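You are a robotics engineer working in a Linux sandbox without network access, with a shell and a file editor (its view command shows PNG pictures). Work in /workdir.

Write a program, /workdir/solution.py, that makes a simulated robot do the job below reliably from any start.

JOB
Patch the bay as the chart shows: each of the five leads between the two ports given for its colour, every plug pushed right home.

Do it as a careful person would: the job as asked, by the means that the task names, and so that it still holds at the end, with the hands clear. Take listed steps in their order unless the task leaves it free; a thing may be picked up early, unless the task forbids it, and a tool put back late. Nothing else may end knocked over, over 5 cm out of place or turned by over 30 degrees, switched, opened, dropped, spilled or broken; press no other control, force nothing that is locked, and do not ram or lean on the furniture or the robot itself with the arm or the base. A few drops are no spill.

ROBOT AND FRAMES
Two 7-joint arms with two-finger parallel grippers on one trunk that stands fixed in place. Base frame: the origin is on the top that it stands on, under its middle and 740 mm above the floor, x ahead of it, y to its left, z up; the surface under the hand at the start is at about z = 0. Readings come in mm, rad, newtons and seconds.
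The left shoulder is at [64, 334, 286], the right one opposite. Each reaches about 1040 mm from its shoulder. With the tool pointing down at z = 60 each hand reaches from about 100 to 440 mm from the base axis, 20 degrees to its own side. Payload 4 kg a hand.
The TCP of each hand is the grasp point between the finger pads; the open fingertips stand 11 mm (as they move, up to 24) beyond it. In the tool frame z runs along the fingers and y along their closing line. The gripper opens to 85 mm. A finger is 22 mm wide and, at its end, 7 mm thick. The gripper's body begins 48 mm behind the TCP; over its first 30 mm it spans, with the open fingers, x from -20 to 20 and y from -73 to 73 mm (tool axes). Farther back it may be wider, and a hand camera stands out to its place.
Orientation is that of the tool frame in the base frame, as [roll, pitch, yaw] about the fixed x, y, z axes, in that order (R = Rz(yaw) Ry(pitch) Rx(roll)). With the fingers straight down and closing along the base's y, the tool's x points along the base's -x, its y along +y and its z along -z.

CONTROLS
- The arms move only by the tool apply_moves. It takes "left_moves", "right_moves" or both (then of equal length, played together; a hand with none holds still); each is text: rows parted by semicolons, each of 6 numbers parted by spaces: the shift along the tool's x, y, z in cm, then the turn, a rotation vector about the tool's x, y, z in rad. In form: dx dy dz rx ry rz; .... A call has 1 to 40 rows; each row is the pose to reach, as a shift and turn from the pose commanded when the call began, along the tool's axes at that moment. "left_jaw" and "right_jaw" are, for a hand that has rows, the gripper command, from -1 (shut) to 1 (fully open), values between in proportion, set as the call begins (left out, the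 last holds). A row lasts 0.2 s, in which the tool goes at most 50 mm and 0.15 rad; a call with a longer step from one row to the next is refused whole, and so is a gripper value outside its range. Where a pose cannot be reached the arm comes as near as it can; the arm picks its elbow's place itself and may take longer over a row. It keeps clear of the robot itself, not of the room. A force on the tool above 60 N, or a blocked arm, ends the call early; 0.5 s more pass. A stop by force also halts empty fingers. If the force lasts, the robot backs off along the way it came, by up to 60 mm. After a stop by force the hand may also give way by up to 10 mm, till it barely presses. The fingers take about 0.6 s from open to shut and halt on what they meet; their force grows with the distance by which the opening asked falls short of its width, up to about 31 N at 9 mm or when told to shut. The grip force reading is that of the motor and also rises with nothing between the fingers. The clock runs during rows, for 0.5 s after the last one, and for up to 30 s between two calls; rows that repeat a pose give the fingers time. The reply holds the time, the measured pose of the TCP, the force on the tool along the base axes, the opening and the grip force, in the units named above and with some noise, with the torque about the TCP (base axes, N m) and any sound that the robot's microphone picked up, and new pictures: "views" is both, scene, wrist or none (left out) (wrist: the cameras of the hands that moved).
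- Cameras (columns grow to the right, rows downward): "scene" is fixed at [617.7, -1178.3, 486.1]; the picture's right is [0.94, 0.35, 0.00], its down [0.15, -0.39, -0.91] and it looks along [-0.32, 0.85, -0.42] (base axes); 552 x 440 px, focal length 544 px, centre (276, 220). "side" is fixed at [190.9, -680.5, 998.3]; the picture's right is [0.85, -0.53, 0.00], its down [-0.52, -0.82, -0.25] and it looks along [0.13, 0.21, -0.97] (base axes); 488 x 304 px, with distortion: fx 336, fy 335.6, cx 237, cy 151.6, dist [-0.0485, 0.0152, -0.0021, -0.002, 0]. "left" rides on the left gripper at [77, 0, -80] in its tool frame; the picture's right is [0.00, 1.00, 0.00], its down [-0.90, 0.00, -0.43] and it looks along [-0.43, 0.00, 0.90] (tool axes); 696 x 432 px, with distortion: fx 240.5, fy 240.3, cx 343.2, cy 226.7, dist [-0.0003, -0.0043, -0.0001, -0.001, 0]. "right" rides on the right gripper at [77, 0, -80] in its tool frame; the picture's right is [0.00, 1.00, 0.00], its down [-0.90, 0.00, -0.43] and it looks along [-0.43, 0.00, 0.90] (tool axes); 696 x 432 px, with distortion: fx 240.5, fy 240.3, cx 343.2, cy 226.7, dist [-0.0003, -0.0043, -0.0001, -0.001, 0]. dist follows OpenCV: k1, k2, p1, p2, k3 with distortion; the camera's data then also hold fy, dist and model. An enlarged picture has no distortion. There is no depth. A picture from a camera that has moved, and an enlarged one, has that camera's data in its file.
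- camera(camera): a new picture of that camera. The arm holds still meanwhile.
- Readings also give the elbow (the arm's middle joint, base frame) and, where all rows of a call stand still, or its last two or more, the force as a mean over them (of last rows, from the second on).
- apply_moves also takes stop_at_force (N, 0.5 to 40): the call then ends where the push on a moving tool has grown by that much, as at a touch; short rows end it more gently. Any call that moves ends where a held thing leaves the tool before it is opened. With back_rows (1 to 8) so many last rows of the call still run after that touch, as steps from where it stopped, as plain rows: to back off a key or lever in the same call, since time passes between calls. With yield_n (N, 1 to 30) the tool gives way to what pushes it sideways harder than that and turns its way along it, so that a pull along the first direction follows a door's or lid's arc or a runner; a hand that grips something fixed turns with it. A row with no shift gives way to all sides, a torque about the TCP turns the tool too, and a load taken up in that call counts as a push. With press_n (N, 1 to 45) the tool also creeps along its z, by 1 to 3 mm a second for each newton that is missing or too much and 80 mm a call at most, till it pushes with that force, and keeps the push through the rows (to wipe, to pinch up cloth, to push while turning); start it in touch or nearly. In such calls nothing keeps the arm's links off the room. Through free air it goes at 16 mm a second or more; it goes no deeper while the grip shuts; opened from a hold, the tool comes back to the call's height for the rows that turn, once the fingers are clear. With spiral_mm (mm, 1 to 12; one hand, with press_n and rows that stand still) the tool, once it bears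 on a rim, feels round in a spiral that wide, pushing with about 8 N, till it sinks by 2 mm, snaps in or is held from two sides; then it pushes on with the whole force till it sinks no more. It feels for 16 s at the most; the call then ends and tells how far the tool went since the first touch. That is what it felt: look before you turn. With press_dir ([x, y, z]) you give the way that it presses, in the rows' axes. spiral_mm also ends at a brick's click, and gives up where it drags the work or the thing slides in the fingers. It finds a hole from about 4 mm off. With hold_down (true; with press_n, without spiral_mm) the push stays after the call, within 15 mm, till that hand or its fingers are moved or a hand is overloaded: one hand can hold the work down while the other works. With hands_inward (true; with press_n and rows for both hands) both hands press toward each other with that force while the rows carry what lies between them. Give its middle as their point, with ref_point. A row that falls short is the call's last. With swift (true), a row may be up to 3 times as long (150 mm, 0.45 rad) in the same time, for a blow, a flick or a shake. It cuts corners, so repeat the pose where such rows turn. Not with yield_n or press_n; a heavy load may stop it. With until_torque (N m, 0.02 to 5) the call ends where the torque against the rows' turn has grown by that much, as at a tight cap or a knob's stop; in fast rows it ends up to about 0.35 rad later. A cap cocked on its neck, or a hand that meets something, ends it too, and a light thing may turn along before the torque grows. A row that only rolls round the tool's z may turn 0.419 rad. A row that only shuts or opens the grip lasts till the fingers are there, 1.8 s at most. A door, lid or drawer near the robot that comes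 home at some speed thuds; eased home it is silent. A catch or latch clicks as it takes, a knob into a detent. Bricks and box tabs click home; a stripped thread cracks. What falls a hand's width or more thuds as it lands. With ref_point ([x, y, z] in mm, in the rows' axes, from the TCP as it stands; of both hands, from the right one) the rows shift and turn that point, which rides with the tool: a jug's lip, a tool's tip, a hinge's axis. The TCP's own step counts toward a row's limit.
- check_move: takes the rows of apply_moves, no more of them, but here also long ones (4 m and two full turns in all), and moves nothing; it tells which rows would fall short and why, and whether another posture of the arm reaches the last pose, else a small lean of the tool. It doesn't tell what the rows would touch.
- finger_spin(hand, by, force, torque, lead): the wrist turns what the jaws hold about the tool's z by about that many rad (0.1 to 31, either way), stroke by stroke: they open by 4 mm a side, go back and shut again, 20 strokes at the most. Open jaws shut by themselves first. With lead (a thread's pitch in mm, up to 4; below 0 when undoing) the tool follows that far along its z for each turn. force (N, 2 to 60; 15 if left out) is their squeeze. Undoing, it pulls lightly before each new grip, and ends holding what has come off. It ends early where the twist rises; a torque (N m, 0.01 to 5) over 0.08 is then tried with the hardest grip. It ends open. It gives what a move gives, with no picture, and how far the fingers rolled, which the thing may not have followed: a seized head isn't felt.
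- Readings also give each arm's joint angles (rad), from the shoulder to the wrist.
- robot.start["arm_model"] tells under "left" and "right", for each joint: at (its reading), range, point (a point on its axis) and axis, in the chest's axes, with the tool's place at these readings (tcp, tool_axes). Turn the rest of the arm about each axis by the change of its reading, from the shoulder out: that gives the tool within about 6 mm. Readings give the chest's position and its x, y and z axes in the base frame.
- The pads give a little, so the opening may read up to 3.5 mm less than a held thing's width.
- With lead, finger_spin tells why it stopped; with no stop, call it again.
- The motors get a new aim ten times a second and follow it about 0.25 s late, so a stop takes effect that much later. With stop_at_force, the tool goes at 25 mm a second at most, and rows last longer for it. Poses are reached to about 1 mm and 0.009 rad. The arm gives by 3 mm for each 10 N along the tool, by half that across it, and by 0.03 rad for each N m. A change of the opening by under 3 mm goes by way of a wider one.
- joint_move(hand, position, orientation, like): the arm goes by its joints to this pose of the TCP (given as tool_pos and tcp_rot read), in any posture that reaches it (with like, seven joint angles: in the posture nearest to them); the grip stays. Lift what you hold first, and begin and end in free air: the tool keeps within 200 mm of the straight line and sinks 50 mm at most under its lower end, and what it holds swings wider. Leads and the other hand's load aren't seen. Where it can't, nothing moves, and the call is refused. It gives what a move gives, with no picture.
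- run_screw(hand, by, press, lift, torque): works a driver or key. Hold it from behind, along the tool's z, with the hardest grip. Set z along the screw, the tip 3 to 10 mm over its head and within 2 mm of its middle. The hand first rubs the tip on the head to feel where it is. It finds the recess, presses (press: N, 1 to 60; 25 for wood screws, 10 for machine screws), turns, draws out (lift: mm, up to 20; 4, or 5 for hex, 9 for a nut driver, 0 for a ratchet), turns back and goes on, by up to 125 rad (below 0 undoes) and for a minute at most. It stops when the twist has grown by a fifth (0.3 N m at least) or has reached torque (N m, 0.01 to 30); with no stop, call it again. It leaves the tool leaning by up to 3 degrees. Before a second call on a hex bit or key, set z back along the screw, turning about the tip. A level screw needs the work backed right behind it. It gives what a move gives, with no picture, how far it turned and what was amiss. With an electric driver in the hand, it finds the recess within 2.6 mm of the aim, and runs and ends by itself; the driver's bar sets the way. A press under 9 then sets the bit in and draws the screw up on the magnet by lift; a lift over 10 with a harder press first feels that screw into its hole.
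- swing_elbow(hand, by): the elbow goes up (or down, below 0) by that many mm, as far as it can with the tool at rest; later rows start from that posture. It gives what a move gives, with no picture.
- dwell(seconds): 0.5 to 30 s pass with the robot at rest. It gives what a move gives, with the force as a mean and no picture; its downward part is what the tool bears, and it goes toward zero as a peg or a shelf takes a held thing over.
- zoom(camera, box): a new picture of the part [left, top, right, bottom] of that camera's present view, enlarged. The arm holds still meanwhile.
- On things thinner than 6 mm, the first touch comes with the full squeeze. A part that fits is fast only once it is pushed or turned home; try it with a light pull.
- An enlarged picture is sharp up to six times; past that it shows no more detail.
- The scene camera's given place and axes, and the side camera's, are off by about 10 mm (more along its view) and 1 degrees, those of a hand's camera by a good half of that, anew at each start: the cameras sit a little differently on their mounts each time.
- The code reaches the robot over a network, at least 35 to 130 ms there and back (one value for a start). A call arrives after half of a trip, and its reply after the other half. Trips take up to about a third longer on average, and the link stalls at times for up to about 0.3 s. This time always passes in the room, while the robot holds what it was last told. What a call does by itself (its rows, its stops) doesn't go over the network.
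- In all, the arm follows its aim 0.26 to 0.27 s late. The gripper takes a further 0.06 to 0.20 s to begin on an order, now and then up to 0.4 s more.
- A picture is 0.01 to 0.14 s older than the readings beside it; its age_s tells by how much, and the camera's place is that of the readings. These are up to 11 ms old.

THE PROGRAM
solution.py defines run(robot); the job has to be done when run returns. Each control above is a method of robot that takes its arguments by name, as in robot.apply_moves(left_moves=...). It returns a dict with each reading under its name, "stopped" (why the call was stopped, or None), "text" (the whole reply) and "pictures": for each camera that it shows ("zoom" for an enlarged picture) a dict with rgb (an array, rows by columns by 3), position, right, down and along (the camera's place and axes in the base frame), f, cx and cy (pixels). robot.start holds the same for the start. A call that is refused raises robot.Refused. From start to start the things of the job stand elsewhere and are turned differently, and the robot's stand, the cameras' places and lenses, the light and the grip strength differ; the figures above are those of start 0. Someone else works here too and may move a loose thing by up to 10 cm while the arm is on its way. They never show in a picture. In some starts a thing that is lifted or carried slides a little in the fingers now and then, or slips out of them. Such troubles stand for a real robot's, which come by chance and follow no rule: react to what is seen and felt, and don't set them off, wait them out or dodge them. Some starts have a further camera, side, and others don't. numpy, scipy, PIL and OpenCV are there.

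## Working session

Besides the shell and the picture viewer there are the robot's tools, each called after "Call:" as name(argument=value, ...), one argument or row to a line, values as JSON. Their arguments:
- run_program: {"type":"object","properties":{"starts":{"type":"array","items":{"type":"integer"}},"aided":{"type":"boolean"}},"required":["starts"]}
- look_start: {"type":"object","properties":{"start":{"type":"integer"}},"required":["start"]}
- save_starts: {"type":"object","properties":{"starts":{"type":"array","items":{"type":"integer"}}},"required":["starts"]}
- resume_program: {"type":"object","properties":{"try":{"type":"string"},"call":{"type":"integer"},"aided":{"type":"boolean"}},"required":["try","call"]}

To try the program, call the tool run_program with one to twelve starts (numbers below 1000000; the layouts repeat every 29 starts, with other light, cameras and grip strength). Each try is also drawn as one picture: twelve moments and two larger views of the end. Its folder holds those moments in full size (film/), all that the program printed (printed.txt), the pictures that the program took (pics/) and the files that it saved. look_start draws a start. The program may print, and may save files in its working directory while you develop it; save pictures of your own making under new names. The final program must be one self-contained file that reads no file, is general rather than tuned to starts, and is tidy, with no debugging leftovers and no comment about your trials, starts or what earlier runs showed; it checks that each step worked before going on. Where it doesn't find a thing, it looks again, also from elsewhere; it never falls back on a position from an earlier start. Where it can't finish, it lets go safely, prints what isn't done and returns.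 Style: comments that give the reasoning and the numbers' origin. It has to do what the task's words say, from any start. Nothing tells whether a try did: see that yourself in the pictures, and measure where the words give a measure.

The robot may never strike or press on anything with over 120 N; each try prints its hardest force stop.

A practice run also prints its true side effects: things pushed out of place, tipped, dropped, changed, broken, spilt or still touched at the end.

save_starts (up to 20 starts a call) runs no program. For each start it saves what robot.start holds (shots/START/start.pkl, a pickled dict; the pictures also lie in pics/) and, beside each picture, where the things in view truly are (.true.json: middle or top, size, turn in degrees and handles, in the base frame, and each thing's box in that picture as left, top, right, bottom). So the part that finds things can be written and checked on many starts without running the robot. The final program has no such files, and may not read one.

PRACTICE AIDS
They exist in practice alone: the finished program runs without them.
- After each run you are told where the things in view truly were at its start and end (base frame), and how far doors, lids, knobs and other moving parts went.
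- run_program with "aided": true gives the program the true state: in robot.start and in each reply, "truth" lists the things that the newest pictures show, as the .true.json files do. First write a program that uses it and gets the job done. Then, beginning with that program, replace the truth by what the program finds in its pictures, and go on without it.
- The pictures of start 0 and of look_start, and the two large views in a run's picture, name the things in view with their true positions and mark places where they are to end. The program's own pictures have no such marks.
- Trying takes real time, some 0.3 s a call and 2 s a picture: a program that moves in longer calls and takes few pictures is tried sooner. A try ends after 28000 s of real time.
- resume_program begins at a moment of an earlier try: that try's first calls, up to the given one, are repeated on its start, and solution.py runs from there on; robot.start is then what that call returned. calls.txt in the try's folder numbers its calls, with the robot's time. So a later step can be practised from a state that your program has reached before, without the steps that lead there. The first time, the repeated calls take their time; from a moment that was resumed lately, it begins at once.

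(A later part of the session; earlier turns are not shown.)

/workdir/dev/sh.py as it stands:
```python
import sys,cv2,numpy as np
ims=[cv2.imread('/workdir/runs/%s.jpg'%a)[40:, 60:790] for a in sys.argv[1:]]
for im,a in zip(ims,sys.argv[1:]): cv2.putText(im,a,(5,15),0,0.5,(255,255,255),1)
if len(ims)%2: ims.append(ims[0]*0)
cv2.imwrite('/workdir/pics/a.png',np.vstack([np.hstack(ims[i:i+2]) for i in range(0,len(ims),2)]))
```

Call:
run_program(
  starts=[97,112,89,99],
)

```text
start 97: the program ran to its end; ended at 918 s after 463 calls; force stops 0; side effects: none; picture: runs/011_start97/film.png
truly, at the start (base frame, mm): red patch lead middle [195.0, -448.0, 6.0]; red plug middle [227.0, -332.0, 7.0], turned 170.0 degrees; red plug middle [270.0, -343.0, 7.0], turned 143.0 degrees; yellow patch lead middle [414.0, -601.0, 3.0]; yellow plug middle [516.0, -521.0, 7.0], turned -62.0 degrees; yellow plug middle [537.0, -562.0, 7.0], turned -62.0 degrees; green patch lead middle [156.0, -178.0, 3.0]; green plug middle [238.0, -79.0, 7.0], turned -50.0 degrees; green plug middle [268.0, -114.0, 7.0], turned -50.0 degrees; blue patch lead middle [327.0, -566.0, 3.0]; blue plug middle [388.0, -452.0, 7.0], turned -38.0 degrees; blue plug middle [424.0, -480.0, 7.0], turned -38.0 degrees; purple patch lead middle [251.0, -504.0, 3.0]; purple plug middle [332.0, -404.0, 7.0], turned -45.0 degrees; purple plug middle [357.0, -433.0, 7.0], turned -48.0 degrees; patch chart middle [588.0, -123.0, 166.0], turned -45.0 degrees
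truly, at the end (base frame, mm): red patch lead middle [305.0, -357.0, 34.0]; red plug middle [277.0, -196.0, 40.0], turned -44.0 degrees; red plug middle [470.0, -386.0, 40.0], turned 135.0 degrees; yellow patch lead middle [264.0, -368.0, 18.0]; yellow plug middle [302.0, -223.0, 40.0], turned -44.0 degrees; yellow plug middle [320.0, -470.0, 9.0], turned 9.0 degrees; green patch lead middle [338.0, -434.0, 33.0]; green plug middle [521.0, -439.0, 40.0], turned -45.0 degrees; green plug middle [222.0, -285.0, 7.0], turned -174.0 degrees; blue patch lead middle [353.0, -428.0, 20.0]; blue plug middle [356.0, -274.0, 40.0], turned -44.0 degrees; blue plug middle [496.0, -412.0, 40.0], turned -45.0 degrees; purple patch lead middle [386.0, -457.0, 27.0]; purple plug middle [408.0, -326.0, 40.0], turned -45.0 degrees; purple plug middle [549.0, -464.0, 40.0], turned -45.0 degrees; patch bay middle [469.0, -299.0, 44.0], turned -45.0 degrees
rt of a pose | arm fell short of a pose | arm fell short of a pose | arm fell short of a pose | arm fell short of a pose | arm fell short of a pose | arm fell short of a pose | arm fell short of a pose | arm fell short of a pose | arm fell short of a pose | arm fell short of a pose | arm fell short of a pose | arm fell short of a pose | arm fell short of a pose | arm fell short of a pose | arm fell short of a pose | arm fell short of a pose | arm fell short of a pose | arm fell short of a pose | arm fell short of a pose | not done: yellow plug is not home in port 7 | not done: green plug is not home in port 3

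start 112: the program ran to its end; ended at 890 s after 316 calls; force stops 0; side effects: none; picture: runs/011_start112/film.png
truly, at the start (base frame, mm): red patch lead middle [232.0, -435.0, 3.0]; red plug middle [316.0, -337.0, 7.0], turned -51.0 degrees; red plug middle [345.0, -372.0, 7.0], turned -51.0 degrees; yellow patch lead middle [399.0, -625.0, 5.0]; yellow plug middle [508.0, -571.0, 7.0], turned -74.0 degrees; yellow plug middle [523.0, -581.0, 7.0], turned -66.0 degrees; green patch lead middle [152.0, -422.0, 3.0]; green plug middle [211.0, -307.0, 7.0], turned -37.0 degrees; green plug middle [248.0, -335.0, 7.0], turned -37.0 degrees; blue patch lead middle [389.0, -604.0, 4.0]; blue plug middle [468.0, -499.0, 7.0], turned -46.0 degrees; blue plug middle [473.0, -517.0, 7.0], turned -30.0 degrees; purple patch lead middle [343.0, -541.0, 3.0]; purple plug middle [386.0, -419.0, 7.0], turned -30.0 degrees; purple plug middle [426.0, -442.0, 7.0], turned -30.0 degrees; patch chart middle [658.0, -201.0, 166.0], turned -47.0 degrees
truly, at the end (base frame, mm): red patch lead middle [357.0, -384.0, 21.0]; red plug middle [327.0, -226.0, 40.0], turned -43.0 degrees; red plug middle [524.0, -412.0, 40.0], turned -44.0 degrees; yellow patch lead middle [373.0, -387.0, 33.0]; yellow plug middle [497.0, -387.0, 40.0], turned -43.0 degrees; yellow plug middle [354.0, -252.0, 40.0], turned -43.0 degrees; green patch lead middle [412.0, -443.0, 28.0]; green plug middle [381.0, -277.0, 40.0], turned -43.0 degrees; green plug middle [578.0, -462.0, 40.0], turned -43.0 degrees; blue patch lead middle [405.0, -419.0, 29.0]; blue plug middle [551.0, -437.0, 40.0], turned 136.0 degrees; blue plug middle [408.0, -303.0, 40.0], turned 137.0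 degrees; purple patch lead middle [444.0, -466.0, 36.0]; purple plug middle [462.0, -353.0, 40.0], turned -43.0 degrees; purple plug middle [605.0, -488.0, 40.0], turned -44.0 degrees; patch bay middle [522.0, -324.0, 44.0], turned -43.0 degrees
moving a yellow plug | moving a yellow plug | cord caught on something | moving a blue plug | moving a green plug | moving a green plug | done: all ten plugs are home

start 89: the program ran to its end; ended at 905 s after 322 calls; force stops 0; side effects: none; picture: runs/011_start89/film.png
truly, at the start (base frame, mm): red patch lead middle [252.0, -501.0, 4.0]; red plug middle [291.0, -378.0, 7.0], turned -29.0 degrees; red plug middle [331.0, -399.0, 7.0], turned -28.0 degrees; yellow patch lead middle [503.0, -688.0, 3.0]; yellow plug middle [504.0, -559.0, 7.0], turned -11.0 degrees; yellow plug middle [549.0, -567.0, 7.0], turned -11.0 degrees; green patch lead middle [146.0, -419.0, 3.0]; green plug middle [227.0, -319.0, 7.0], turned -49.0 degrees; green plug middle [257.0, -353.0, 7.0], turned -49.0 degrees; blue patch lead middle [369.0, -592.0, 3.0]; blue plug middle [435.0, -481.0, 7.0], turned -41.0 degrees; blue plug middle [470.0, -511.0, 7.0], turned -41.0 degrees; purple patch lead middle [283.0, -510.0, 5.0]; purple plug middle [383.0, -416.0, 7.0], turned -56.0 degrees; purple plug middle [400.0, -473.0, 7.0], turned -56.0 degrees; patch bay middle [485.0, -305.0, 44.0], turned -44.0 degrees
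truly, at the end (base frame, mm): red patch lead middle [322.0, -369.0, 19.0]; red plug middle [291.0, -204.0, 40.0], turned -43.0 degrees; red plug middle [486.0, -392.0, 40.0], turned -44.0 degrees; yellow patch lead middle [311.0, -380.0, 30.0]; yellow plug middle [318.0, -230.0, 40.0], turned -44.0 degrees; yellow plug middle [459.0, -366.0, 40.0], turned -44.0 degrees; green patch lead middle [373.0, -421.0, 27.0]; green plug middle [344.0, -256.0, 40.0], turned -44.0 degrees; green plug middle [539.0, -443.0, 40.0], turned -45.0 degrees; blue patch lead middle [366.0, -433.0, 20.0]; blue plug middle [371.0, -281.0, 40.0], turned -44.0 degrees; blue plug middle [512.0, -418.0, 40.0], turned -44.0 degrees; purple patch lead middle [417.0, -485.0, 21.0]; purple plug middle [424.0, -333.0, 40.0], turned -44.0 degrees; purple plug middle [566.0, -469.0, 40.0], turned -44.0 degrees; patch bay middle [485.0, -305.0, 44.0], turned -44.0 degrees
moving a blue plug | moving a green plug | moving a yellow plug | moving a yellow plug | fingers came down on something | moving a yellow plug | cord caught on something | moving a yellow plug | fingers came down on something | moving a yellow plug | fingers came down on something | moving a yellow plug | done: all ten plugs are home

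start 99: the program ran to its end; ended at 1139 s after 395 calls; force stops 0; side effects: none; picture: runs/011_start99/film.png
truly, at the start (base frame, mm): red patch lead middle [296.0, -459.0, 8.0]; red plug middle [347.0, -342.0, 7.0], turned 160.0 degrees; red plug middle [383.0, -373.0, 7.0], turned 129.0 degrees; yellow patch lead middle [423.0, -606.0, 3.0]; yellow plug middle [534.0, -543.0, 7.0], turned -72.0 degrees; yellow plug middle [551.0, -586.0, 7.0], turned -72.0 degrees; green patch lead middle [203.0, -429.0, 3.0]; green plug middle [216.0, -300.0, 7.0], turned -14.0 degrees; green plug middle [255.0, -314.0, 7.0], turned -15.0 degrees; blue patch lead middle [330.0, -598.0, 4.0]; blue plug middle [408.0, -493.0, 7.0], turned -46.0 degrees; blue plug middle [434.0, -526.0, 7.0], turned -46.0 degrees; purple patch lead middle [315.0, -488.0, 3.0]; purple plug middle [398.0, -389.0, 7.0], turned -50.0 degrees; purple plug middle [428.0, -424.0, 7.0], turned -50.0 degrees; patch chart middle [653.0, -207.0, 166.0], turned -44.0 degrees
truly, at the end (base frame, mm): red patch lead middle [374.0, -395.0, 30.0]; red plug middle [337.0, -239.0, 40.0], turned 137.0 degrees; red plug middle [534.0, -424.0, 40.0], turned 136.0 degrees; yellow patch lead middle [362.0, -418.0, 28.0]; yellow plug middle [363.0, -265.0, 40.0], turned -43.0 degrees; yellow plug middle [508.0, -399.0, 40.0], turned -43.0 degrees; green patch lead middle [420.0, -456.0, 31.0]; green plug middle [391.0, -289.0, 40.0], turned -43.0 degrees; green plug middle [588.0, -474.0, 40.0], turned -44.0 degrees; blue patch lead middle [412.0, -464.0, 27.0]; blue plug middle [561.0, -449.0, 40.0], turned 137.0 degrees; blue plug middle [418.0, -314.0, 40.0], turned 137.0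 degrees; purple patch lead middle [464.0, -514.0, 22.0]; purple plug middle [472.0, -365.0, 40.0], turned -43.0 degrees; purple plug middle [615.0, -500.0, 40.0], turned -43.0 degrees; patch bay middle [532.0, -337.0, 44.0], turned -43.0 degrees
moving a purple plug | moving a yellow plug | moving a yellow plug | cord caught on something | moving a yellow plug | cord caught on something | moving a yellow plug | moving a yellow plug | moving a blue plug | moving a green plug | moving a green plug | moving a green plug | moving a blue plug | done: all ten plugs are home
```

```bash
cd /workdir; ls runs | tail -5; grep -n '>>\|GRIP\|CHOOSE' runs/011_start97/log.txt | cut -c1-220 | head -70; n=$(grep -n 'fell short' runs/011_start97/log.txt | head -1 | cut -d: -f1); sed -n "$((n-25)),$((n+14))p" runs/011_start97/log.txt | cut -c1-230
```

```text
010_start86
011_start112
011_start89
011_start97
011_start99
9:>> chart: red between ports 1 and 8
10:>> chart: yellow between ports 2 and 7
11:>> chart: green between ports 3 and 10
12:>> chart: blue between ports 4 and 9
13:>> chart: purple between ports 6 and 11
17:CHOOSE [('purple [  12.2 -112.     7. ] hd -4 pitch 0.00 sc 1.50', 11), ('purple [ -24.8 -108.     7. ] hd -4 pitch 0.00 sc 1.49', 6)] {0: 0, 1: 0, 2: 0, 3: 0, 4: 0}
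21:GRIP [  10.2 -134.3    6.8] hd -4 tilt 0.08 roll 0.00 gap 22.0 cost 1.1 draw [[10.0, -136.0, 32.0]]
39:>> purple plug put into port 11
42:CHOOSE [('purple [ -34.8 -101.7    7. ] hd 44 pitch 0.00 sc 1.50', 6)] {0: 0, 1: 0, 2: 0, 3: 0, 4: 0}
46:GRIP [ -29.5 -107.8    6.7] hd 45 tilt 0.08 roll -0.00 gap 22.0 cost 4.0 draw [[-28.0, -109.0, 32.0]]
60:>> purple plug put into port 6
73:CHOOSE [('blue [  45.7 -102.2    7. ] hd 8 pitch 0.00 sc 1.44', 4), ('blue [ 90.7 -98.2   7. ] hd 8 pitch 0.00 sc 1.47', 9)] {0: 0, 1: 0, 2: 0, 3: 0, 4: 0}
77:GRIP [  48.9 -126.     7. ] hd 6 tilt 0.08 roll 0.00 gap 22.0 cost 1.1 draw [[49.0, -127.0, 32.0]]
97:>> blue plug put into port 4
102:CHOOSE [('blue [131. -63.   7.] hd -40 pitch 0.00 sc 1.50', 9)] {0: 0, 1: 0, 2: 0, 3: 0, 4: 0}
106:GRIP [125.6 -69.8   7.1] hd -41 tilt 0.08 roll -0.00 gap 22.0 cost 4.0 draw [[125.0, -71.0, 32.0]]
122:>> blue plug put into port 9
135:CHOOSE [('red [-115.3 -108.2    7. ] hd 8 pitch 0.00 sc 1.50', 8), ('red [-155.  -128.6    7. ] hd 32 pitch 0.00 sc 1.50', 1)] {0: 0, 1: 0, 2: 0, 3: 0, 4: 0}
139:GRIP [-111.9 -127.4    6.8] hd 7 tilt -0.30 roll 0.00 gap 22.0 cost 2.7 draw [[-113.0, -121.0, 34.0]]
154:>> red plug put into port 8
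167:CHOOSE [('red [-144.7 -121.6    7. ] hd 68 pitch 0.00 sc 1.50', 1)] {0: 0, 1: 0, 2: 0, 3: 0, 4: 0}
171:GRIP [-135.2 -124.6    6.8] hd 68 tilt 0.34 roll 0.00 gap 22.0 cost 4.8 draw [[-128.0, -127.0, 34.0]]
186:>> red plug put into port 1
203:CHOOSE [('yellow [192.2 -66.2   7. ] hd -22 pitch 0.00 sc 1.26', 2)] {0: 0, 1: 0, 2: 0, 3: 0, 4: 0}
207:GRIP [182.3 -89.8   7.2] hd -18 tilt 0.08 roll 0.00 gap 22.0 cost 1.4 draw [[182.0, -91.0, 32.0]]
226:>> yellow plug put into port 2
229:CHOOSE [('yellow [ 126.2 -129.4    7. ] hd -64 pitch 0.00 sc 0.97', 7)] {0: 0, 1: 0, 2: 0, 3: 0, 4: 0}
233:GRIP none
236:GRIP [ -37.2 -190.1    7. ] hd -66 tilt -0.10 roll 0.00 gap 13.0 cost 10.5 draw [[-48.0, -195.0, 81.0], [-90.0, -171.0, 91.0], [-38.0, -180.0, 36.0]]
237:>> moving a yellow plug into the open
247:CHOOSE [('yellow [ -69. -198.    7.] hd -94 pitch 0.00 sc 0.81', 7)] {0: 0, 1: 1, 2: 0, 3: 0, 4: 0}
253:GRIP [-115.5 -192.2    7. ] hd 50 tilt 0.34 roll 0.11 gap 22.0 cost 3.8 draw [[-120.0, -186.0, 91.0], [17.0, -241.0, 101.0], [4.0, -247.0, 38.0]]
254:>> moving a yellow plug into the open
261:>> the cord caught on something
266:CHOOSE [('yellow [ -69.2 -200.8    7. ] hd -100 pitch 0.00 sc 0.93', 7)] {0: 0, 1: 2, 2: 0, 3: 0, 4: 0}
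272:GRIP [-108.9 -195.7    7. ] hd 63 tilt 0.34 roll -0.00 gap 22.0 cost 9.2 draw [[-115.0, -193.0, 82.0], [23.0, -242.0, 92.0], [11.0, -246.0, 37.0]]
273:>> moving a yellow plug into the open
280:>> the cord caught on something
286:CHOOSE [('yellow [-171.6  -88.8    7. ] hd 26 pitch 0.00 sc 0.88', 7)] {0: 0, 1: 3, 2: 0, 3: 0, 4: 0}
290:GRIP none
293:GRIP [-145.1 -146.9    7. ] hd 27 tilt -0.39 roll 0.11 gap 13.0 cost 10.5 draw [[-139.0, -155.0, 106.0], [28.0, -233.0, 116.0], [46.0, -240.0, 38.0]]
294:>> moving a yellow plug into the open
301:>> the cord caught on something
306:CHOOSE [('yellow [-160.5 -123.8    7. ] hd -172 pitch 0.00 sc 0.85', 7)] {0: 0, 1: 4, 2: 0, 3: 0, 4: 0}
310:GRIP none
313:GRIP [-168.5  -76.6    7. ] hd 10 tilt -0.20 roll 0.00 gap 22.0 cost 9.1 draw [[-172.0, -57.0, 89.0], [31.0, -233.0, 99.0], [46.0, -232.0, 36.0]]
314:>> moving a yellow plug into the open
321:>> the cord caught on something
326:CHOOSE [('yellow [-173.6  -86.8    7. ] hd 26 pitch 0.00 sc 0.87', 7)] {0: 0, 1: 5, 2: 0, 3: 0, 4: 0}
330:GRIP none
333:GRIP [-150.2 -137.6    7. ] hd 26 tilt -0.39 roll 0.11 gap 13.0 cost 4.3 draw [[-145.0, -145.0, 99.0], [21.0, -237.0, 109.0], [35.0, -246.0, 38.0]]
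334:>> moving a yellow plug into the open
341:>> the cord caught on something
345:>> the bay has moved
357:>> the bay has moved
369:CHOOSE [('green [-319.   56.    7.] hd -4 pitch 0.00 sc 1.50', 10)] {0: 0, 1: 6, 2: 0, 3: 0, 4: 0}
373:GRIP [-320.3   32.7    6.7] hd -6 tilt 0.08 roll 0.10 gap 22.0 cost 1.7 draw [[-318.0, 31.0, 34.0]]
394:>> green plug put into port 10
398:>> the bay has moved
405:>> the bay has moved
408:>> the arm fell short of a pose
412:>> the arm fell short of a pose
416:>> the arm fell short of a pose
420:>> the arm fell short of a pose
424:>> the arm fell short of a pose
428:>> the arm fell short of a pose
432:>> the arm fell short of a pose
436:>> the arm fell short of a pose
440:>> the arm fell short of a pose
444:>> the arm fell short of a pose
AIM bay shift [-0.1 -0.2  0. ] nuts [[135.0, 40.0, 95.0]]
   739s plug_in/press at [135.2 -37.7  61.2] F [-0.2 -1.5 -0.5] gap 13.9 j7 -1.53 row 3 : it sank and bears again, or is held from two sides 
PRESSED 10 8.0 tip [-0.1 17.9  1.3] room 36 -
   741s plug_in/set_gap at [135.3 -37.6  61.1] F [-0.9 -0.6  0. ] gap 18.7 j7 -1.54  
   743s plug_in/set_gap at [135.3 -37.6  61.1] F [ 0.2 -0.5  0.3] gap 14.0 j7 -1.54  
   755s push_home/press at [135.6 -27.5  63. ] F [ 0.5 -0.5 -0.5] gap 14.0 j7 -1.61 row 3 : it sank and bears again, or is held from two sides 
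PRESSED 10 14.0 tip [-0.2 26.9  0.2] room 36 -
   762s push_home/press at [136.7 -24.1  62.6] F [ 0.1 -1.1 -1. ] gap 14.0 j7 -1.65 row 3 : it sank and bears again, or is held from two sides heard: snap
PRESSED 10 17.0 tip [-0.2 29.5 -2. ] room 36 SNAP
   764s let_go/set_gap at [136.7 -24.2  62.5] F [ 0.4 -1.  -0.9] gap 20.9 j7 -1.65  
   767s let_go/rise at [137.4 -24.  125.4] F [-0.4  0.2 -0.3] gap 20.9 j7 -1.70  
>> green plug put into port 10
   769s look_from/hover at [  0.6 -59.6 161.3] F [ 0.2 -0.5  0.3] gap 85.1 j7 -1.56  
SIGHT [ 430.6 -337.9  -44.5]
   770s look_from/hover at [  62.1 -107.8  269. ] F [ 0.5 -0.4  1.2] gap 22.5 j7 -1.96  
>> the bay has moved
   772s find_bay/hover at [ 18.5 -69.3 360.5] F [-0.4  0.6  0.3] gap 22.5 j7 -2.63  
   774s look_from/hover at [ -0.1 -80.1 298.9] F [ 0.2 -0.4 -0.1] gap 22.5 j7 -2.06  
   776s find_bay/hover at [-106.    45.3  358.1] F [-0.5  0.1  0.2] gap 22.5 j7 -2.68  
   779s look_from/hover at [ -1.8 -62.2 161.2] F [-0.9  0.4  0.4] gap 85.1 j7 -1.59  
SIGHT [ 430.8 -337.8  -44.5]
   780s look_from/hover at [  61.1 -107.9  270.4] F [-0.2  0.6  0.3] gap 21.8 j7 -2.01  
>> the bay has moved
   784s look_from/hover at [-314.6  -62.7  284.9] F [-0.5  0.4 -0.1] gap 21.8 j7 -3.03  
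   785s look_from/hover at [-314.9  -62.6  284.9] F [ 0.5  0.5 -0.4] gap 21.8 j7 -3.03  
>> the arm fell short of a pose
   786s look_from/hover at [-314.9  -62.6  284.9] F [ 0.6 -0.5 -0.5] gap 21.8 j7 -3.03  
   787s look_from/hover at [-314.9  -62.6  284.9] F [ 0.   0.4 -0.5] gap 21.8 j7 -3.03  
   787s look_from/hover at [-314.9  -62.6  284.9] F [ 1.2 -0.5 -0.5] gap 21.8 j7 -3.03  
>> the arm fell short of a pose
   788s look_from/hover at [-314.9  -62.6  284.9] F [0.3 0.3 0.2] gap 21.8 j7 -3.03  
   789s look_from/hover at [-314.9  -62.6  284.9] F [0.4 0.1 0.5] gap 21.8 j7 -3.03  
   790s look_from/hover at [-314.9  -62.6  284.9] F [ 0.7 -0.2  0. ] gap 21.8 j7 -3.03  
>> the arm fell short of a pose
   790s look_from/hover at [-314.9  -62.6  284.9] F [-0.5  0.7 -0.4] gap 21.8 j7 -3.03  
   791s look_from/hover at [-314.9  -62.6  284.9] F [ 0.9  0.  -0.1] gap 21.8 j7 -3.03  
   792s look_from/hover at [-314.9  -62.6  284.9] F [ 0.5  0.3 -0.3] gap 21.8 j7 -3.03  
>> the arm fell short of a pose
   793s look_from/hover at [-314.9  -62.6  284.9] F [ 0.6 -0.5  0.2] gap 21.8 j7 -3.03  
   794s look_from/hover at [-314.9  -62.6  284.9] F [-1.3 -0.1  1.1] gap 21.8 j7 -3.03  
```

```bash
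cd /workdir; ls runs/011_start97/s*.jpg | xargs -n1 basename | tr '\n' ' '; sed -n '227,343p' runs/011_start97/log.txt | grep -v 'hover\|set_gap' | cut -c1-170
```

```text
s001.jpg s002.jpg s005.jpg s006.jpg s009.jpg s010.jpg s013.jpg s014.jpg s017.jpg s018.jpg s021.jpg s022.jpg s025.jpg s026.jpg s029.jpg s031.jpg s032.jpg s034.jpg s035.jpg s037.jpg s038.jpg s040.jpg s041.jpg s043.jpg s044.jpg s046.jpg s047.jpg s048.jpg s049.jpg s050.jpg MAP 29 survey yellow [ 126.2 -129.4    7. ] hd -64 pitch 0.00 sc 0.97; green [-316.2   55.8    7. ] hd -10 pitch 0.00 sc 1.49; green [-320.3   -2.     7. ] hd -178 pitch 
CHOOSE [('yellow [ 126.2 -129.4    7. ] hd -64 pitch 0.00 sc 0.97', 7)] {0: 0, 1: 0, 2: 0, 3: 0, 4: 0}
MAP 30 look 
EXAMINE yellow [ 125.3 -129.5    7.2] hd -66 pitch -0.00 sc 0.81 path 268
GRIP none
MAP 31 look 
GRIP [ -37.2 -190.1    7. ] hd -66 tilt -0.10 roll 0.00 gap 13.0 cost 10.5 draw [[-48.0, -195.0, 81.0], [-90.0, -171.0, 91.0], [-38.0, -180.0, 36.0]]
>> moving a yellow plug into the open
   487s shift/close_on at [ -35.4 -190.2   43.8] F [ 0.5  0.8 -0.8] gap 12.8 j7 -2.18  
   489s shift/close_on at [ -35.8 -188.6   25.2] F [-0.1  0.1  0.3] gap 12.8 j7 -2.10 row 1 : asked 
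   491s shift/close_on at [ -35.8 -189.    25.1] F [ 0.1 -0.4  0.2] gap 3.7 j7 -2.10  
   501s shift/lead_through at [ -38.5 -179.9   35.7] F [1.  1.3 2.2] gap 3.7 j7 -0.44  
   507s let_go/rise at [ -38.1 -178.8  126.9] F [-0.7 -0.3  0. ] gap 12.7 j7 -0.51  
MAP 32 survey yellow [ -69. -198.    7.] hd -94 pitch 0.00 sc 0.81; green [-319.   56.    7.] hd -4 pitch 0.00 sc 1.50; green [-320.3   -2.     7. ] hd -178 pitch 0.00 sc
CHOOSE [('yellow [ -69. -198.    7.] hd -94 pitch 0.00 sc 0.81', 7)] {0: 0, 1: 1, 2: 0, 3: 0, 4: 0}
MAP 33 look 
EXAMINE None path None
MAP 34 look 
GRIP [-115.5 -192.2    7. ] hd 50 tilt 0.34 roll 0.11 gap 22.0 cost 3.8 draw [[-120.0, -186.0, 91.0], [17.0, -241.0, 101.0], [4.0, -247.0, 38.0]]
>> moving a yellow plug into the open
   522s shift/close_on at [-108.9 -196.    47.2] F [-0.1  0.2 -0.4] gap 21.6 j7 -0.54  
   524s shift/close_on at [-107.4 -194.4   27.9] F [ 0.2 -0.9  1.1] gap 21.6 j7 -0.54 row 2 : asked 
   526s shift/close_on at [-108.2 -195.5   27.8] F [ 0.6 -0.1 -0.3] gap 2.4 j7 -0.52  
   530s shift/lead_through at [ -95.7 -196.7   92.2] F [-1.7  2.6 -0.1] gap 2.4 j7 -0.51 row 7 : asked 
   535s shift/lead_through at [-107.  -196.5   33.5] F [0.1 0.6 0.7] gap 2.4 j7 -0.52  
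>> the cord caught on something
   541s let_go/rise at [ -99.1 -200.1  124.6] F [ 0.6 -0.9 -0.6] gap 13.6 j7 -0.59  
MAP 35 survey yellow [ -69.2 -200.8    7. ] hd -100 pitch 0.00 sc 0.93; green [-319.   56.    7.] hd -4 pitch 0.00 sc 1.50; green [-320.3   -2.     7. ] hd -178 pitch 0.0
CHOOSE [('yellow [ -69.2 -200.8    7. ] hd -100 pitch 0.00 sc 0.93', 7)] {0: 0, 1: 2, 2: 0, 3: 0, 4: 0}
MAP 36 look 
EXAMINE None path None
MAP 37 look 
GRIP [-108.9 -195.7    7. ] hd 63 tilt 0.34 roll -0.00 gap 22.0 cost 9.2 draw [[-115.0, -193.0, 82.0], [23.0, -242.0, 92.0], [11.0, -246.0, 37.0]]
>> moving a yellow plug into the open
   556s shift/close_on at [-102.9 -199.    43.7] F [-0.1 -0.7  0.2] gap 22.1 j7 -0.28  
   558s shift/close_on at [-102.8 -199.2   26.7] F [-0.4  0.1  0.9] gap 22.1 j7 -0.26 row 1 : asked 
   559s shift/close_on at [-102.5 -198.4   26.8] F [-0.2  0.1 -0.8] gap 3.7 j7 -0.27  
   564s shift/lead_through at [ -86.4 -201.7   84. ] F [-1.7  3.6 -1. ] gap 3.7 j7 -0.26 row 6 : asked 
   568s shift/lead_through at [-102.1 -198.7   31.5] F [-0.2  0.2 -0.3] gap 3.7 j7 -0.26  
>> the cord caught on something
   573s let_go/rise at [ -95.2 -203.1  125. ] F [-0.4 -0.5 -0.3] gap 13.3 j7 -0.34  
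MAP 38 survey yellow [-171.6  -88.8    7. ] hd 26 pitch 0.00 sc 0.88; green [-319.   57.    7.] hd -4 pitch 0.00 sc 1.46; green [-273.   51.    7.] hd -4 pitch 0.00 sc 1.
CHOOSE [('yellow [-171.6  -88.8    7. ] hd 26 pitch 0.00 sc 0.88', 7)] {0: 0, 1: 3, 2: 0, 3: 0, 4: 0}
MAP 39 look 
EXAMINE yellow [-162.5 -115.9    7. ] hd -163 pitch -0.00 sc 0.16 path 76
GRIP none
MAP 40 look 
GRIP [-145.1 -146.9    7. ] hd 27 tilt -0.39 roll 0.11 gap 13.0 cost 10.5 draw [[-139.0, -155.0, 106.0], [28.0, -233.0, 116.0], [46.0, -240.0, 38.0]]
>> moving a yellow plug into the open
   590s shift/close_on at [-145.5 -138.6   46. ] F [ 0.8 -0.5 -0.2] gap 13.1 j7 -2.88  
   592s shift/close_on at [-146.9 -137.7   27.7] F [ 0.5 -0.2  1.5] gap 13.1 j7 -2.90  
   593s shift/close_on at [-147.  -137.2   27.6] F [ 0.7  1.3 -0.4] gap 2.7 j7 -2.86  
   595s shift/lead_through at [-143.8 -139.7   55.4] F [-0.9  3.  -1. ] gap 2.7 j7 -2.75 row 3 : asked 
   597s shift/lead_through at [-148.5 -140.3   33.6] F [-0.3  2.2 -0.7] gap 2.7 j7 -2.75  
>> the cord caught on something
   603s let_go/rise at [-149.4 -132.   123.2] F [0.  0.4 1.2] gap 12.8 j7 -2.56  
MAP 41 survey yellow [-160.5 -123.8    7. ] hd -172 pitch 0.00 sc 0.85; green [-319.   56.    7.] hd -4 pitch 0.00 sc 1.47; green [-274.   51.    7.] hd -4 pitch 0.00 sc 
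CHOOSE [('yellow [-160.5 -123.8    7. ] hd -172 pitch 0.00 sc 0.85', 7)] {0: 0, 1: 4, 2: 0, 3: 0, 4: 0}
MAP 42 look 
EXAMINE yellow [-162.2 -119.7    7.1] hd -164 pitch 0.00 sc 0.14 path 84
GRIP none
MAP 43 look 
GRIP [-168.5  -76.6    7. ] hd 10 tilt -0.20 roll 0.00 gap 22.0 cost 9.1 draw [[-172.0, -57.0, 89.0], [31.0, -233.0, 99.0], [46.0, -232.0, 36.0]]
>> moving a yellow plug into the open
   615s shift/close_on at [-168.8  -71.3   42.9] F [-0.7  0.6  1.3] gap 22.0 j7 -2.74  
   616s shift/close_on at [-169.2  -72.9   25.8] F [-1.1 -0.8  0.5] gap 22.0 j7 -2.69 row 1 : asked 
   618s shift/close_on at [-169.   -72.8   25.8] F [-0.1 -0.6 -0.1] gap 3.5 j7 -2.70  
   619s shift/lead_through at [-170.4  -71.5   33.4] F [ 0.4 -3.  -2.2] gap 3.5 j7 -2.70 row 2 : asked 
   620s shift/lead_through at [-169.2  -72.2   32.1] F [-0.2 -0.9 -1. ] gap 3.5 j7 -2.67  
>> the cord caught on something
   626s let_go/rise at [-170.5  -66.2  126.3] F [-0.1  0.2  0.1] gap 12.2 j7 -2.66  
MAP 44 survey yellow [-173.6  -86.8    7. ] hd 26 pitch 0.00 sc 0.87; green [-319.   56.    7.] hd -4 pitch 0.00 sc 1.47; green [-273.   52.    7.] hd -4 pitch 0.00 sc 1.
CHOOSE [('yellow [-173.6  -86.8    7. ] hd 26 pitch 0.00 sc 0.87', 7)] {0: 0, 1: 5, 2: 0, 3: 0, 4: 0}
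MAP 45 look 
EXAMINE yellow [-163.2 -116.3    7. ] hd -164 pitch 0.00 sc 0.14 path 80
GRIP none
MAP 46 look 
GRIP [-150.2 -137.6    7. ] hd 26 tilt -0.39 roll 0.11 gap 13.0 cost 4.3 draw [[-145.0, -145.0, 99.0], [21.0, -237.0, 109.0], [35.0, -246.0, 38.0]]
>> moving a yellow plug into the open
   638s shift/close_on at [-150.7 -129.1   46.4] F [ 0.2  0.4 -0.9] gap 12.7 j7 -2.59  
   639s shift/close_on at [-152.2 -128.6   27.7] F [-0.6  0.6  2.6] gap 12.7 j7 -2.61  
   641s shift/close_on at [-152.1 -128.    27. ] F [0.7 0.1 1. ] gap 3.2 j7 -2.60  
   643s shift/lead_through at [-149.1 -131.3   52.6] F [-0.1  2.7 -0.8] gap 3.2 j7 -2.57 row 2 : asked 
   644s shift/lead_through at [-152.2 -130.5   31.7] F [-0.3  2.4  0.2] gap 3.2 j7 -2.59  
>> the cord caught on something
   651s let_go/rise at [-153.8 -123.2  125.1] F [-0.3 -1.1  0.9] gap 12.6 j7 -2.51  
```

```bash
cd /workdir; python dev/sh.py 011_start97/s029 011_start97/s032 011_start97/s034 011_start97/s038 011_start97/s047 011_start97/s050
```

```text
(no output)
```

View /workdir/pics/a.png

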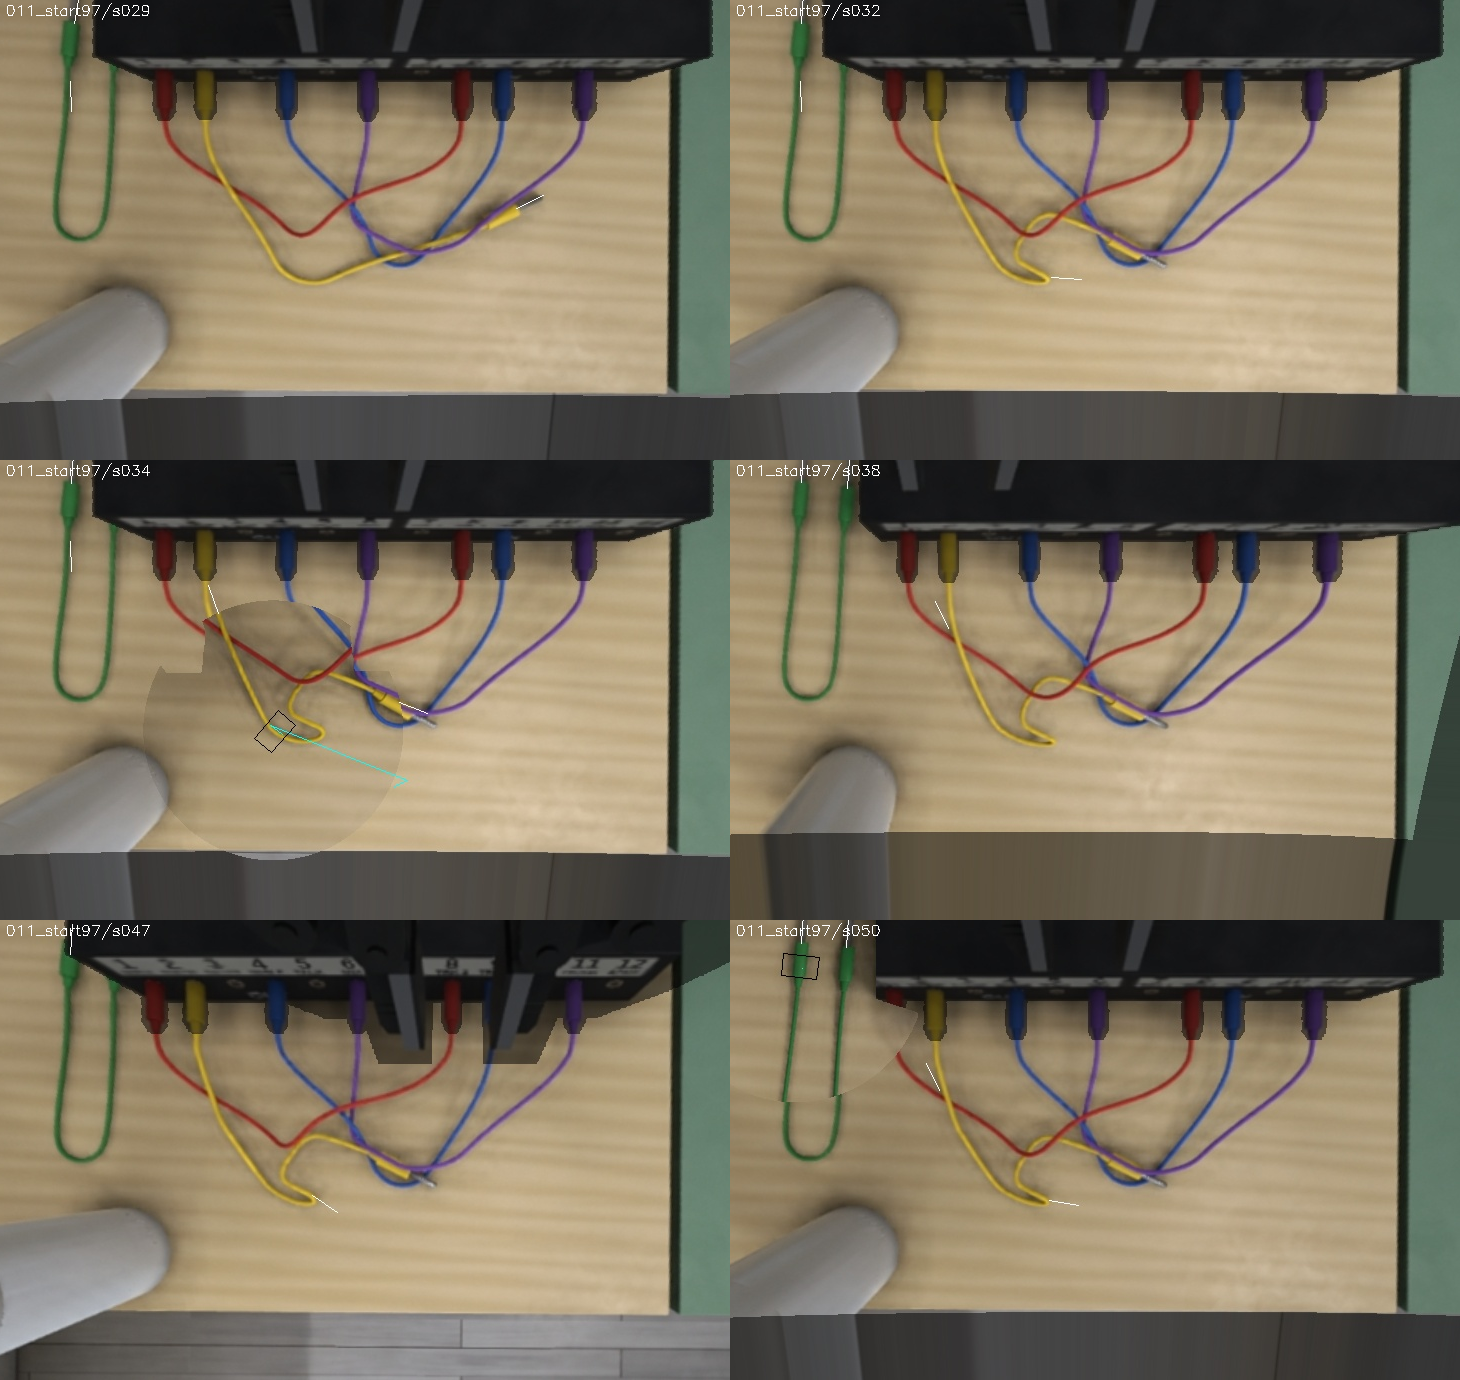

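```bash
cd /workdir; for r in 112 89 99; do echo == $r; grep '>>\|GRIP\|CHOOSE\|survey' runs/011_start$r/log.txt | grep -v chart | sed -e 's/ pitch [-0-9.]*//g; s/ survey .*//; s/ {0.*//; s/ tilt.*gap/ g/; s/ draw.*//; s/ \+7\. \]/]/g; s/  */ /g; s/ into the open//; s/plug put into port/IN/' | tr '\n' ' ' | sed 's/MAP/\nM/g' | cut -c1-230; done; grep -c SNAP runs/011_*/log.txt; grep -h PRESSED runs/011_*/log.txt | awk '{print $3, $NF}' | sort | uniq -c
```

```text
== 112

M 1 CHOOSE [('purple [ 9.1 -90.5] hd 13 sc 1.50', 11), ('purple [ -35.9 -100.5] hd 13 sc 1.50', 6)] GRIP [ 14.3 -112. 6.9] hd 14 g 22.0 cost 1.1 >> purple IN 11 
M 5 CHOOSE [('purple [ -42. -100.3] hd 55 sc 1.50', 6)] GRIP [ -34.5 -105. 6.9] hd 54 g 22.0 cost 4.2 >> purple IN 6 
M 9 CHOOSE [('red [-96.6 -94.1] hd -5 sc 1.49', 8), ('red [-141.6 -86.1] hd -5 sc 1.50', 1)] GRIP [ -98. -116.7 6.8] hd -8 g 22.0 cost 1.1 >> red IN 8 
M 13 CHOOSE [('red [-150.9 -84.9] hd 49 sc 1.50', 1)] GRIP [-144. -91.4 6.8] hd 51 g 22.0 cost 3.8 >> red IN 1 
M 17 CHOOSE [('yellow [ 161.2 -127.1] hd -29 sc 1.29', 2)] GRIP none GRIP [ 133.1 -175.5] hd -36 g 13.0 cost 2.5 >> moving a yellow plug 
M 20 CHOOSE [('yellow [ 171.9 -159.7] hd -17 sc 1.50', 2)] GRIP [ 168.5 -168.2 6.9] hd -15 g 22.0 cost 2.6 >> yellow IN 2 
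M 24 CHOOSE [('yellow [ 64.3 -192.9] hd -107 sc 1.46', 7)] GRIP none GRIP [ 11.2 -178.3] hd 74 g 13.0 cost 1.3 >> moving a yellow plug 
M 27 CHOOSE [('yellow [ 79.3 -258.9] hd -107 sc 1.50', 7)] GRIP [ 54.7 -251.8 6.6] hd -105 g 22.0 cost 1.7 >> yellow IN 7 
M 31 CHOOSE [('blue [ 81.9 -125.8] hd -83 sc 1.48', 4), ('blue [ 94.5 -91.1] hd -77 sc 1.50', 9)] GRIP [ 56.6 -128.7 6.8] hd -85 g 22.0 cost 2.4 >> the cord caught on something 
M 34 CHOOSE [('blue [ 74. -132.4] hd -71 sc 1.46', 4), ('blue [100.5 -91.1] hd -77 sc 1.50', 9)] GRIP none GRIP [ 69.9 -98.9 6.9] hd -76 g 22.0 cost 2.0 >> blue IN 9 
M 39 CHOOSE [('blue [ 78.5 -142.1] hd -77 sc 1.48', 4)] GRIP none GRIP [ 60.7 -145.4] hd -74 g 22.0 cost 13.0 >> moving a blue plug 
M 42 CHOOSE [('blue [ 93. -191.4] hd -71 sc 1.50', 4)] GRIP [ 83.8 -193.7 7.1] hd -71 g 22.0 cost 4.2 >> blue IN 4 
M 46 CHOOSE [('green [-194.2 -134.1] hd 7 sc 1.50', 10)] GRIP [-190.9 -157.2 6.9] hd 7 g 22.0 cost 2.8 >> green IN 10 
M 50 CHOOSE [('green [-142.7 -150.8] hd 79 sc 1.50', 3)] GRIP none GRIP [ -33.3 -170.7] hd 75 g 13.0 cost 2.2 >> moving a green plug 
M 53 CHOOSE [('green [ -75.9 -214.6] hd 85 sc 1.50', 3)] GRIP none GRIP [ -59.1 -216.1] hd 82 g 22.0 cost 0.3 >> moving a green plug 
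M 56 CHOOSE [('green [ -82. -211.4] hd 91 sc 1.50', 3)] GRIP [ -56.9 -211.3] hd 88 g 22.0 cost 1.1 >> green IN 3 >> done: all ten plugs are home 
== 89

M 1 CHOOSE [('purple [ 56. -117.3] hd -10 sc 1.50', 11), ('purple [ 4. -89.3] hd -10 sc 1.50', 6)] GRIP [ 51.8 -141.4 6.9] hd -12 g 22.0 cost 1.1 >> purple IN 11 
M 5 CHOOSE [('purple [-20.8 -78.] hd 20 sc 1.50', 6)] GRIP [-17.7 -86. 6.9] hd 19 g 22.0 cost 3.8 >> purple IN 6 
M 9 CHOOSE [('red [ -95. -132.1] hd 50 sc 1.50', 1), ('red [ -92. -102. 7.] hd 62 sc 1.50', 8)] GRIP [ -72.6 -151.6 6.7] hd 48 g 22.0 cost 2.1 >> red IN 1 
M 13 CHOOSE [('red [-70.8 -46.8] hd 44 sc 1.50', 8)] GRIP [-64.7 -53.1 7.9] hd 43 g 22.0 cost 4.2 >> red IN 8 
M 17 CHOOSE [('blue [ 86.4 -99.] hd 2 sc 1.50', 4), ('blue [132.4 -97.] hd 2 sc 1.39', 9)] GRIP [ 87.3 -122.8 6.9] hd 3 g 22.0 cost 1.1 >> blue IN 4 
M 21 CHOOSE [('blue [192.4 -35.] hd -58 sc 1.17', 9)] GRIP none GRIP [108.6 -94.5] hd -49 g 13.0 cost 5.4 >> moving a blue plug 
M 24 CHOOSE [('blue [ 156.5 -173.9] hd -76 sc 1.50', 9)] GRIP [ 132. -180.4 6.8] hd -78 g 22.0 cost 1.2 >> blue IN 9 
M 28 CHOOSE [('green [-130.8 -134.] hd -4 sc 1.41', 10), ('green [-176.8 -128.] hd -4 sc 1.50', 3)] GRIP [-132.1 -154.7 6.8] hd -3 g 22.0 cost 3.1 >> green IN 10 
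M 32 CHOOSE [('green [-147.3 -138.3] hd 74 sc 1.50', 3)] GRIP none GRIP [ -49.4 -169.8] hd 71 g 13.0 cost 4.7 >> moving a green plug 
M 35 CHOOSE [('green [ -11. -255.6] hd 92 sc 1.50', 3)] GRIP [ -1.4 -255.8] hd 91 g 22.0 cost 4.0 >> green IN 3 
M 39 CHOOSE [('yellow [ 186. -108.6] hd 32 sc 1.50', 2)] GRIP [ 199.3 -128.] hd 33 g 22.0 cost 1.1 >> yellow IN 2 
M 43 CHOOSE [('yellow [ 140.5 -112.9] hd -76 sc 1.50', 7)] GRIP none GRIP [ -47.4 -185.6] hd -68 g 13.0 cost 11.1 >> moving a yellow plug 
M 46 CHOOSE [('yellow [ 12.5 -155.4] hd -142 sc 1.31', 7)] GRIP none GRIP [ -54.4 -101.9] hd 80 g 13.0 cost 13.7 >> moving a yellow plug >> the fingers came down on something 
M 49 CHOOSE [('yellow [ 19. -148.9] hd -130 sc 1.34', 7)] GRIP none GRIP [-133. -143.1] hd 47 g 13.0 cost 10.8 >> moving a yellow plug >> the cord caught on something 
M 52 CHOOSE [('yellow [ -35. -143. 7.] hd 62 sc 1.11', 7)] GRIP none GRIP [ -7.2 -158.9] hd 69 g 22.0 cost 14.4 >> moving a yellow plug >> the fingers came down on something 
M 55 CHOOSE [('yellow [ -33. -143. 7.] hd 62 sc 1.25', 7)] GRIP none GRIP [ -12.1 -154.7] hd 62 g 22.0 cost 14.4 >> moving a yellow plug >> the fingers came down on something 
M 58 CHOOSE [('yellow [ 4.8 -159.4] hd -112 sc 1.25', 7)] GRIP none GRIP [ -85.9 -128.6] hd 76 g 13.0 cost 9.7 >> moving a yellow plug 
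M 61 CHOOSE [('yellow [ 38.3 -200.6] hd -64 sc 1.50', 7)] GRIP [ 18.7 -210.5 7.3] hd -67 g 22.0 cost 1.6 >> yellow IN 7 >> done: all ten plugs are home 
== 99

M 1 CHOOSE [('purple [-16.6 -74.1] hd -5 sc 1.50', 11), ('purple [-61.6 -67.1] hd -5 sc 1.50', 6)] GRIP [-18.2 -97.3 6.7] hd -7 g 22.0 cost 1.1 >> purple IN 11 
M 5 CHOOSE [('purple [-58.8 -66.5] hd 31 sc 1.50', 6)] GRIP none GRIP [-51.5 -79.6] hd 34 g 22.0 cost 9.7 >> moving a purple plug 
M 8 CHOOSE [('purple [ 146.1 -246.9] hd 49 sc 1.49', 6)] GRIP [ 151.2 -251.9 7.1] hd 51 g 22.0 cost 3.7 >> purple IN 6 
M 12 CHOOSE [('red [-85.6 -66.1] hd -5 sc 1.50', 8), ('red [-135.2 -69.6] hd 25 sc 1.50', 1)] GRIP [-87.3 -89.8] hd -4 g 22.0 cost 1.1 >> red IN 8 
M 16 CHOOSE [('red [-105.7 -91.4] hd 67 sc 1.50', 1)] GRIP [-98. -94.6] hd 67 g 22.0 cost 4.2 >> red IN 1 
M 20 CHOOSE [('yellow [137.2 -93.5] hd 31 sc 1.32', 2)] GRIP none GRIP [ 166.2 -141.4] hd 32 g 13.0 cost 1.2 >> moving a yellow plug 
M 23 CHOOSE [('yellow [ 179.4 -151.6] hd 43 sc 1.50', 2)] GRIP [ 195.2 -167.9 7.1] hd 41 g 22.0 cost 1.1 >> yellow IN 2 
M 27 CHOOSE [('yellow [ 149.5 -126.2] hd -59 sc 1.16', 7)] GRIP none GRIP [ 77.8 -161.8] hd -69 g 13.0 cost 2.8 >> moving a yellow plug >> the cord caught on something 
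M 30 CHOOSE [('yellow [ 162.6 -141.1] hd -77 sc 1.05', 7)] GRIP none GRIP [ 73. -164.4] hd -78 g 13.0 cost 3.9 >> moving a yellow plug >> the cord caught on something 
M 33 CHOOSE [('yellow [ 128.1 -149.4] hd -71 sc 1.12', 7)] GRIP none GRIP [ -10.3 -177.9] hd -73 g 13.0 cost 3.6 >> moving a yellow plug 
M 36 CHOOSE [('yellow [ 96.9 -233.1] hd -131 sc 1.47', 7)] GRIP none GRIP [ 85.5 -223.6] hd 47 g 22.0 cost 8.2 >> moving a yellow plug 
M 39 CHOOSE [('yellow [ 117. -232.6] hd -89 sc 1.50', 7)] GRIP [ 106.2 -232.8 6.8] hd -87 g 22.0 cost 3.7 >> yellow IN 7 
M 43 CHOOSE [('blue [ 37.9 -126.7] hd -17 sc 1.09', 4), ('blue [ 45.4 -131.1] hd -5 sc 1.19', 9)] GRIP none GRIP none GRIP [ 41.5 -242.6] hd 6 g 13.0 cost 2.2 >> moving a blue plug 
M 47 CHOOSE [('green [-221.8 -112.5] hd 31 sc 1.50', 10)] GRIP [-209.7 -132.5 6.7] hd 28 g 22.0 cost 2.5 >> green IN 10 
M 51 CHOOSE [('green [-166.3 -148.1] hd 73 sc 1.50', 3)] GRIP none GRIP [-152.1 -150.6] hd 75 g 22.0 cost 9.4 >> moving a green plug 
M 54 CHOOSE [('green [ -83. -236.4] hd 91 sc 1.50', 3)] GRIP none GRIP [ -66.3 -236.] hd 91 g 22.0 cost 11.2 >> moving a green plug 
M 57 CHOOSE [('green [ -88.7 -276.] hd 93 sc 0.00', 3)] GRIP none GRIP [ 50.8 -245.1] hd 104 g 13.0 cost 3.8 >> moving a green plug 
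M 60 CHOOSE [('green [-104.6 -261.9] hd 103 sc 1.50', 3)] GRIP [ -95.2 -259.3 7.4] hd 106 g 22.0 cost 4.3 >> green IN 3 
M 64 CHOOSE [('blue [ -3.6 -195.1] hd -5 sc 1.46', 4), ('blue [ 9.9 -164.1] hd 7 sc 1.42', 9)] GRIP [ -5.7 -220.6 6.8] hd -7 g 22.0 cost 2.8 >> blue IN 4 
M 68 CHOOSE [('blue [ 30.5 -141.7] hd -53 sc 1.24', 9)] GRIP none GRIP [ -79.7 -203.6] hd 104 g 13.0 cost 2.6 >> moving a blue plug 
M 71 CHOOSE [('blue [ 10. -245.6] hd -89 sc 1.50', 9)] GRIP [ -13.9 -245.9 6.8] hd -90 g 22.0 cost 1.1 >> blue IN 9 >> done: all ten plugs are home 
runs/011_start112/log.txt:10
runs/011_start89/log.txt:10
runs/011_start97/log.txt:8
runs/011_start99/log.txt:10
      8 14.0 -
     31 14.0 SNAP
      1 17.0 -
      7 17.0 SNAP
     46 8.0 -
```

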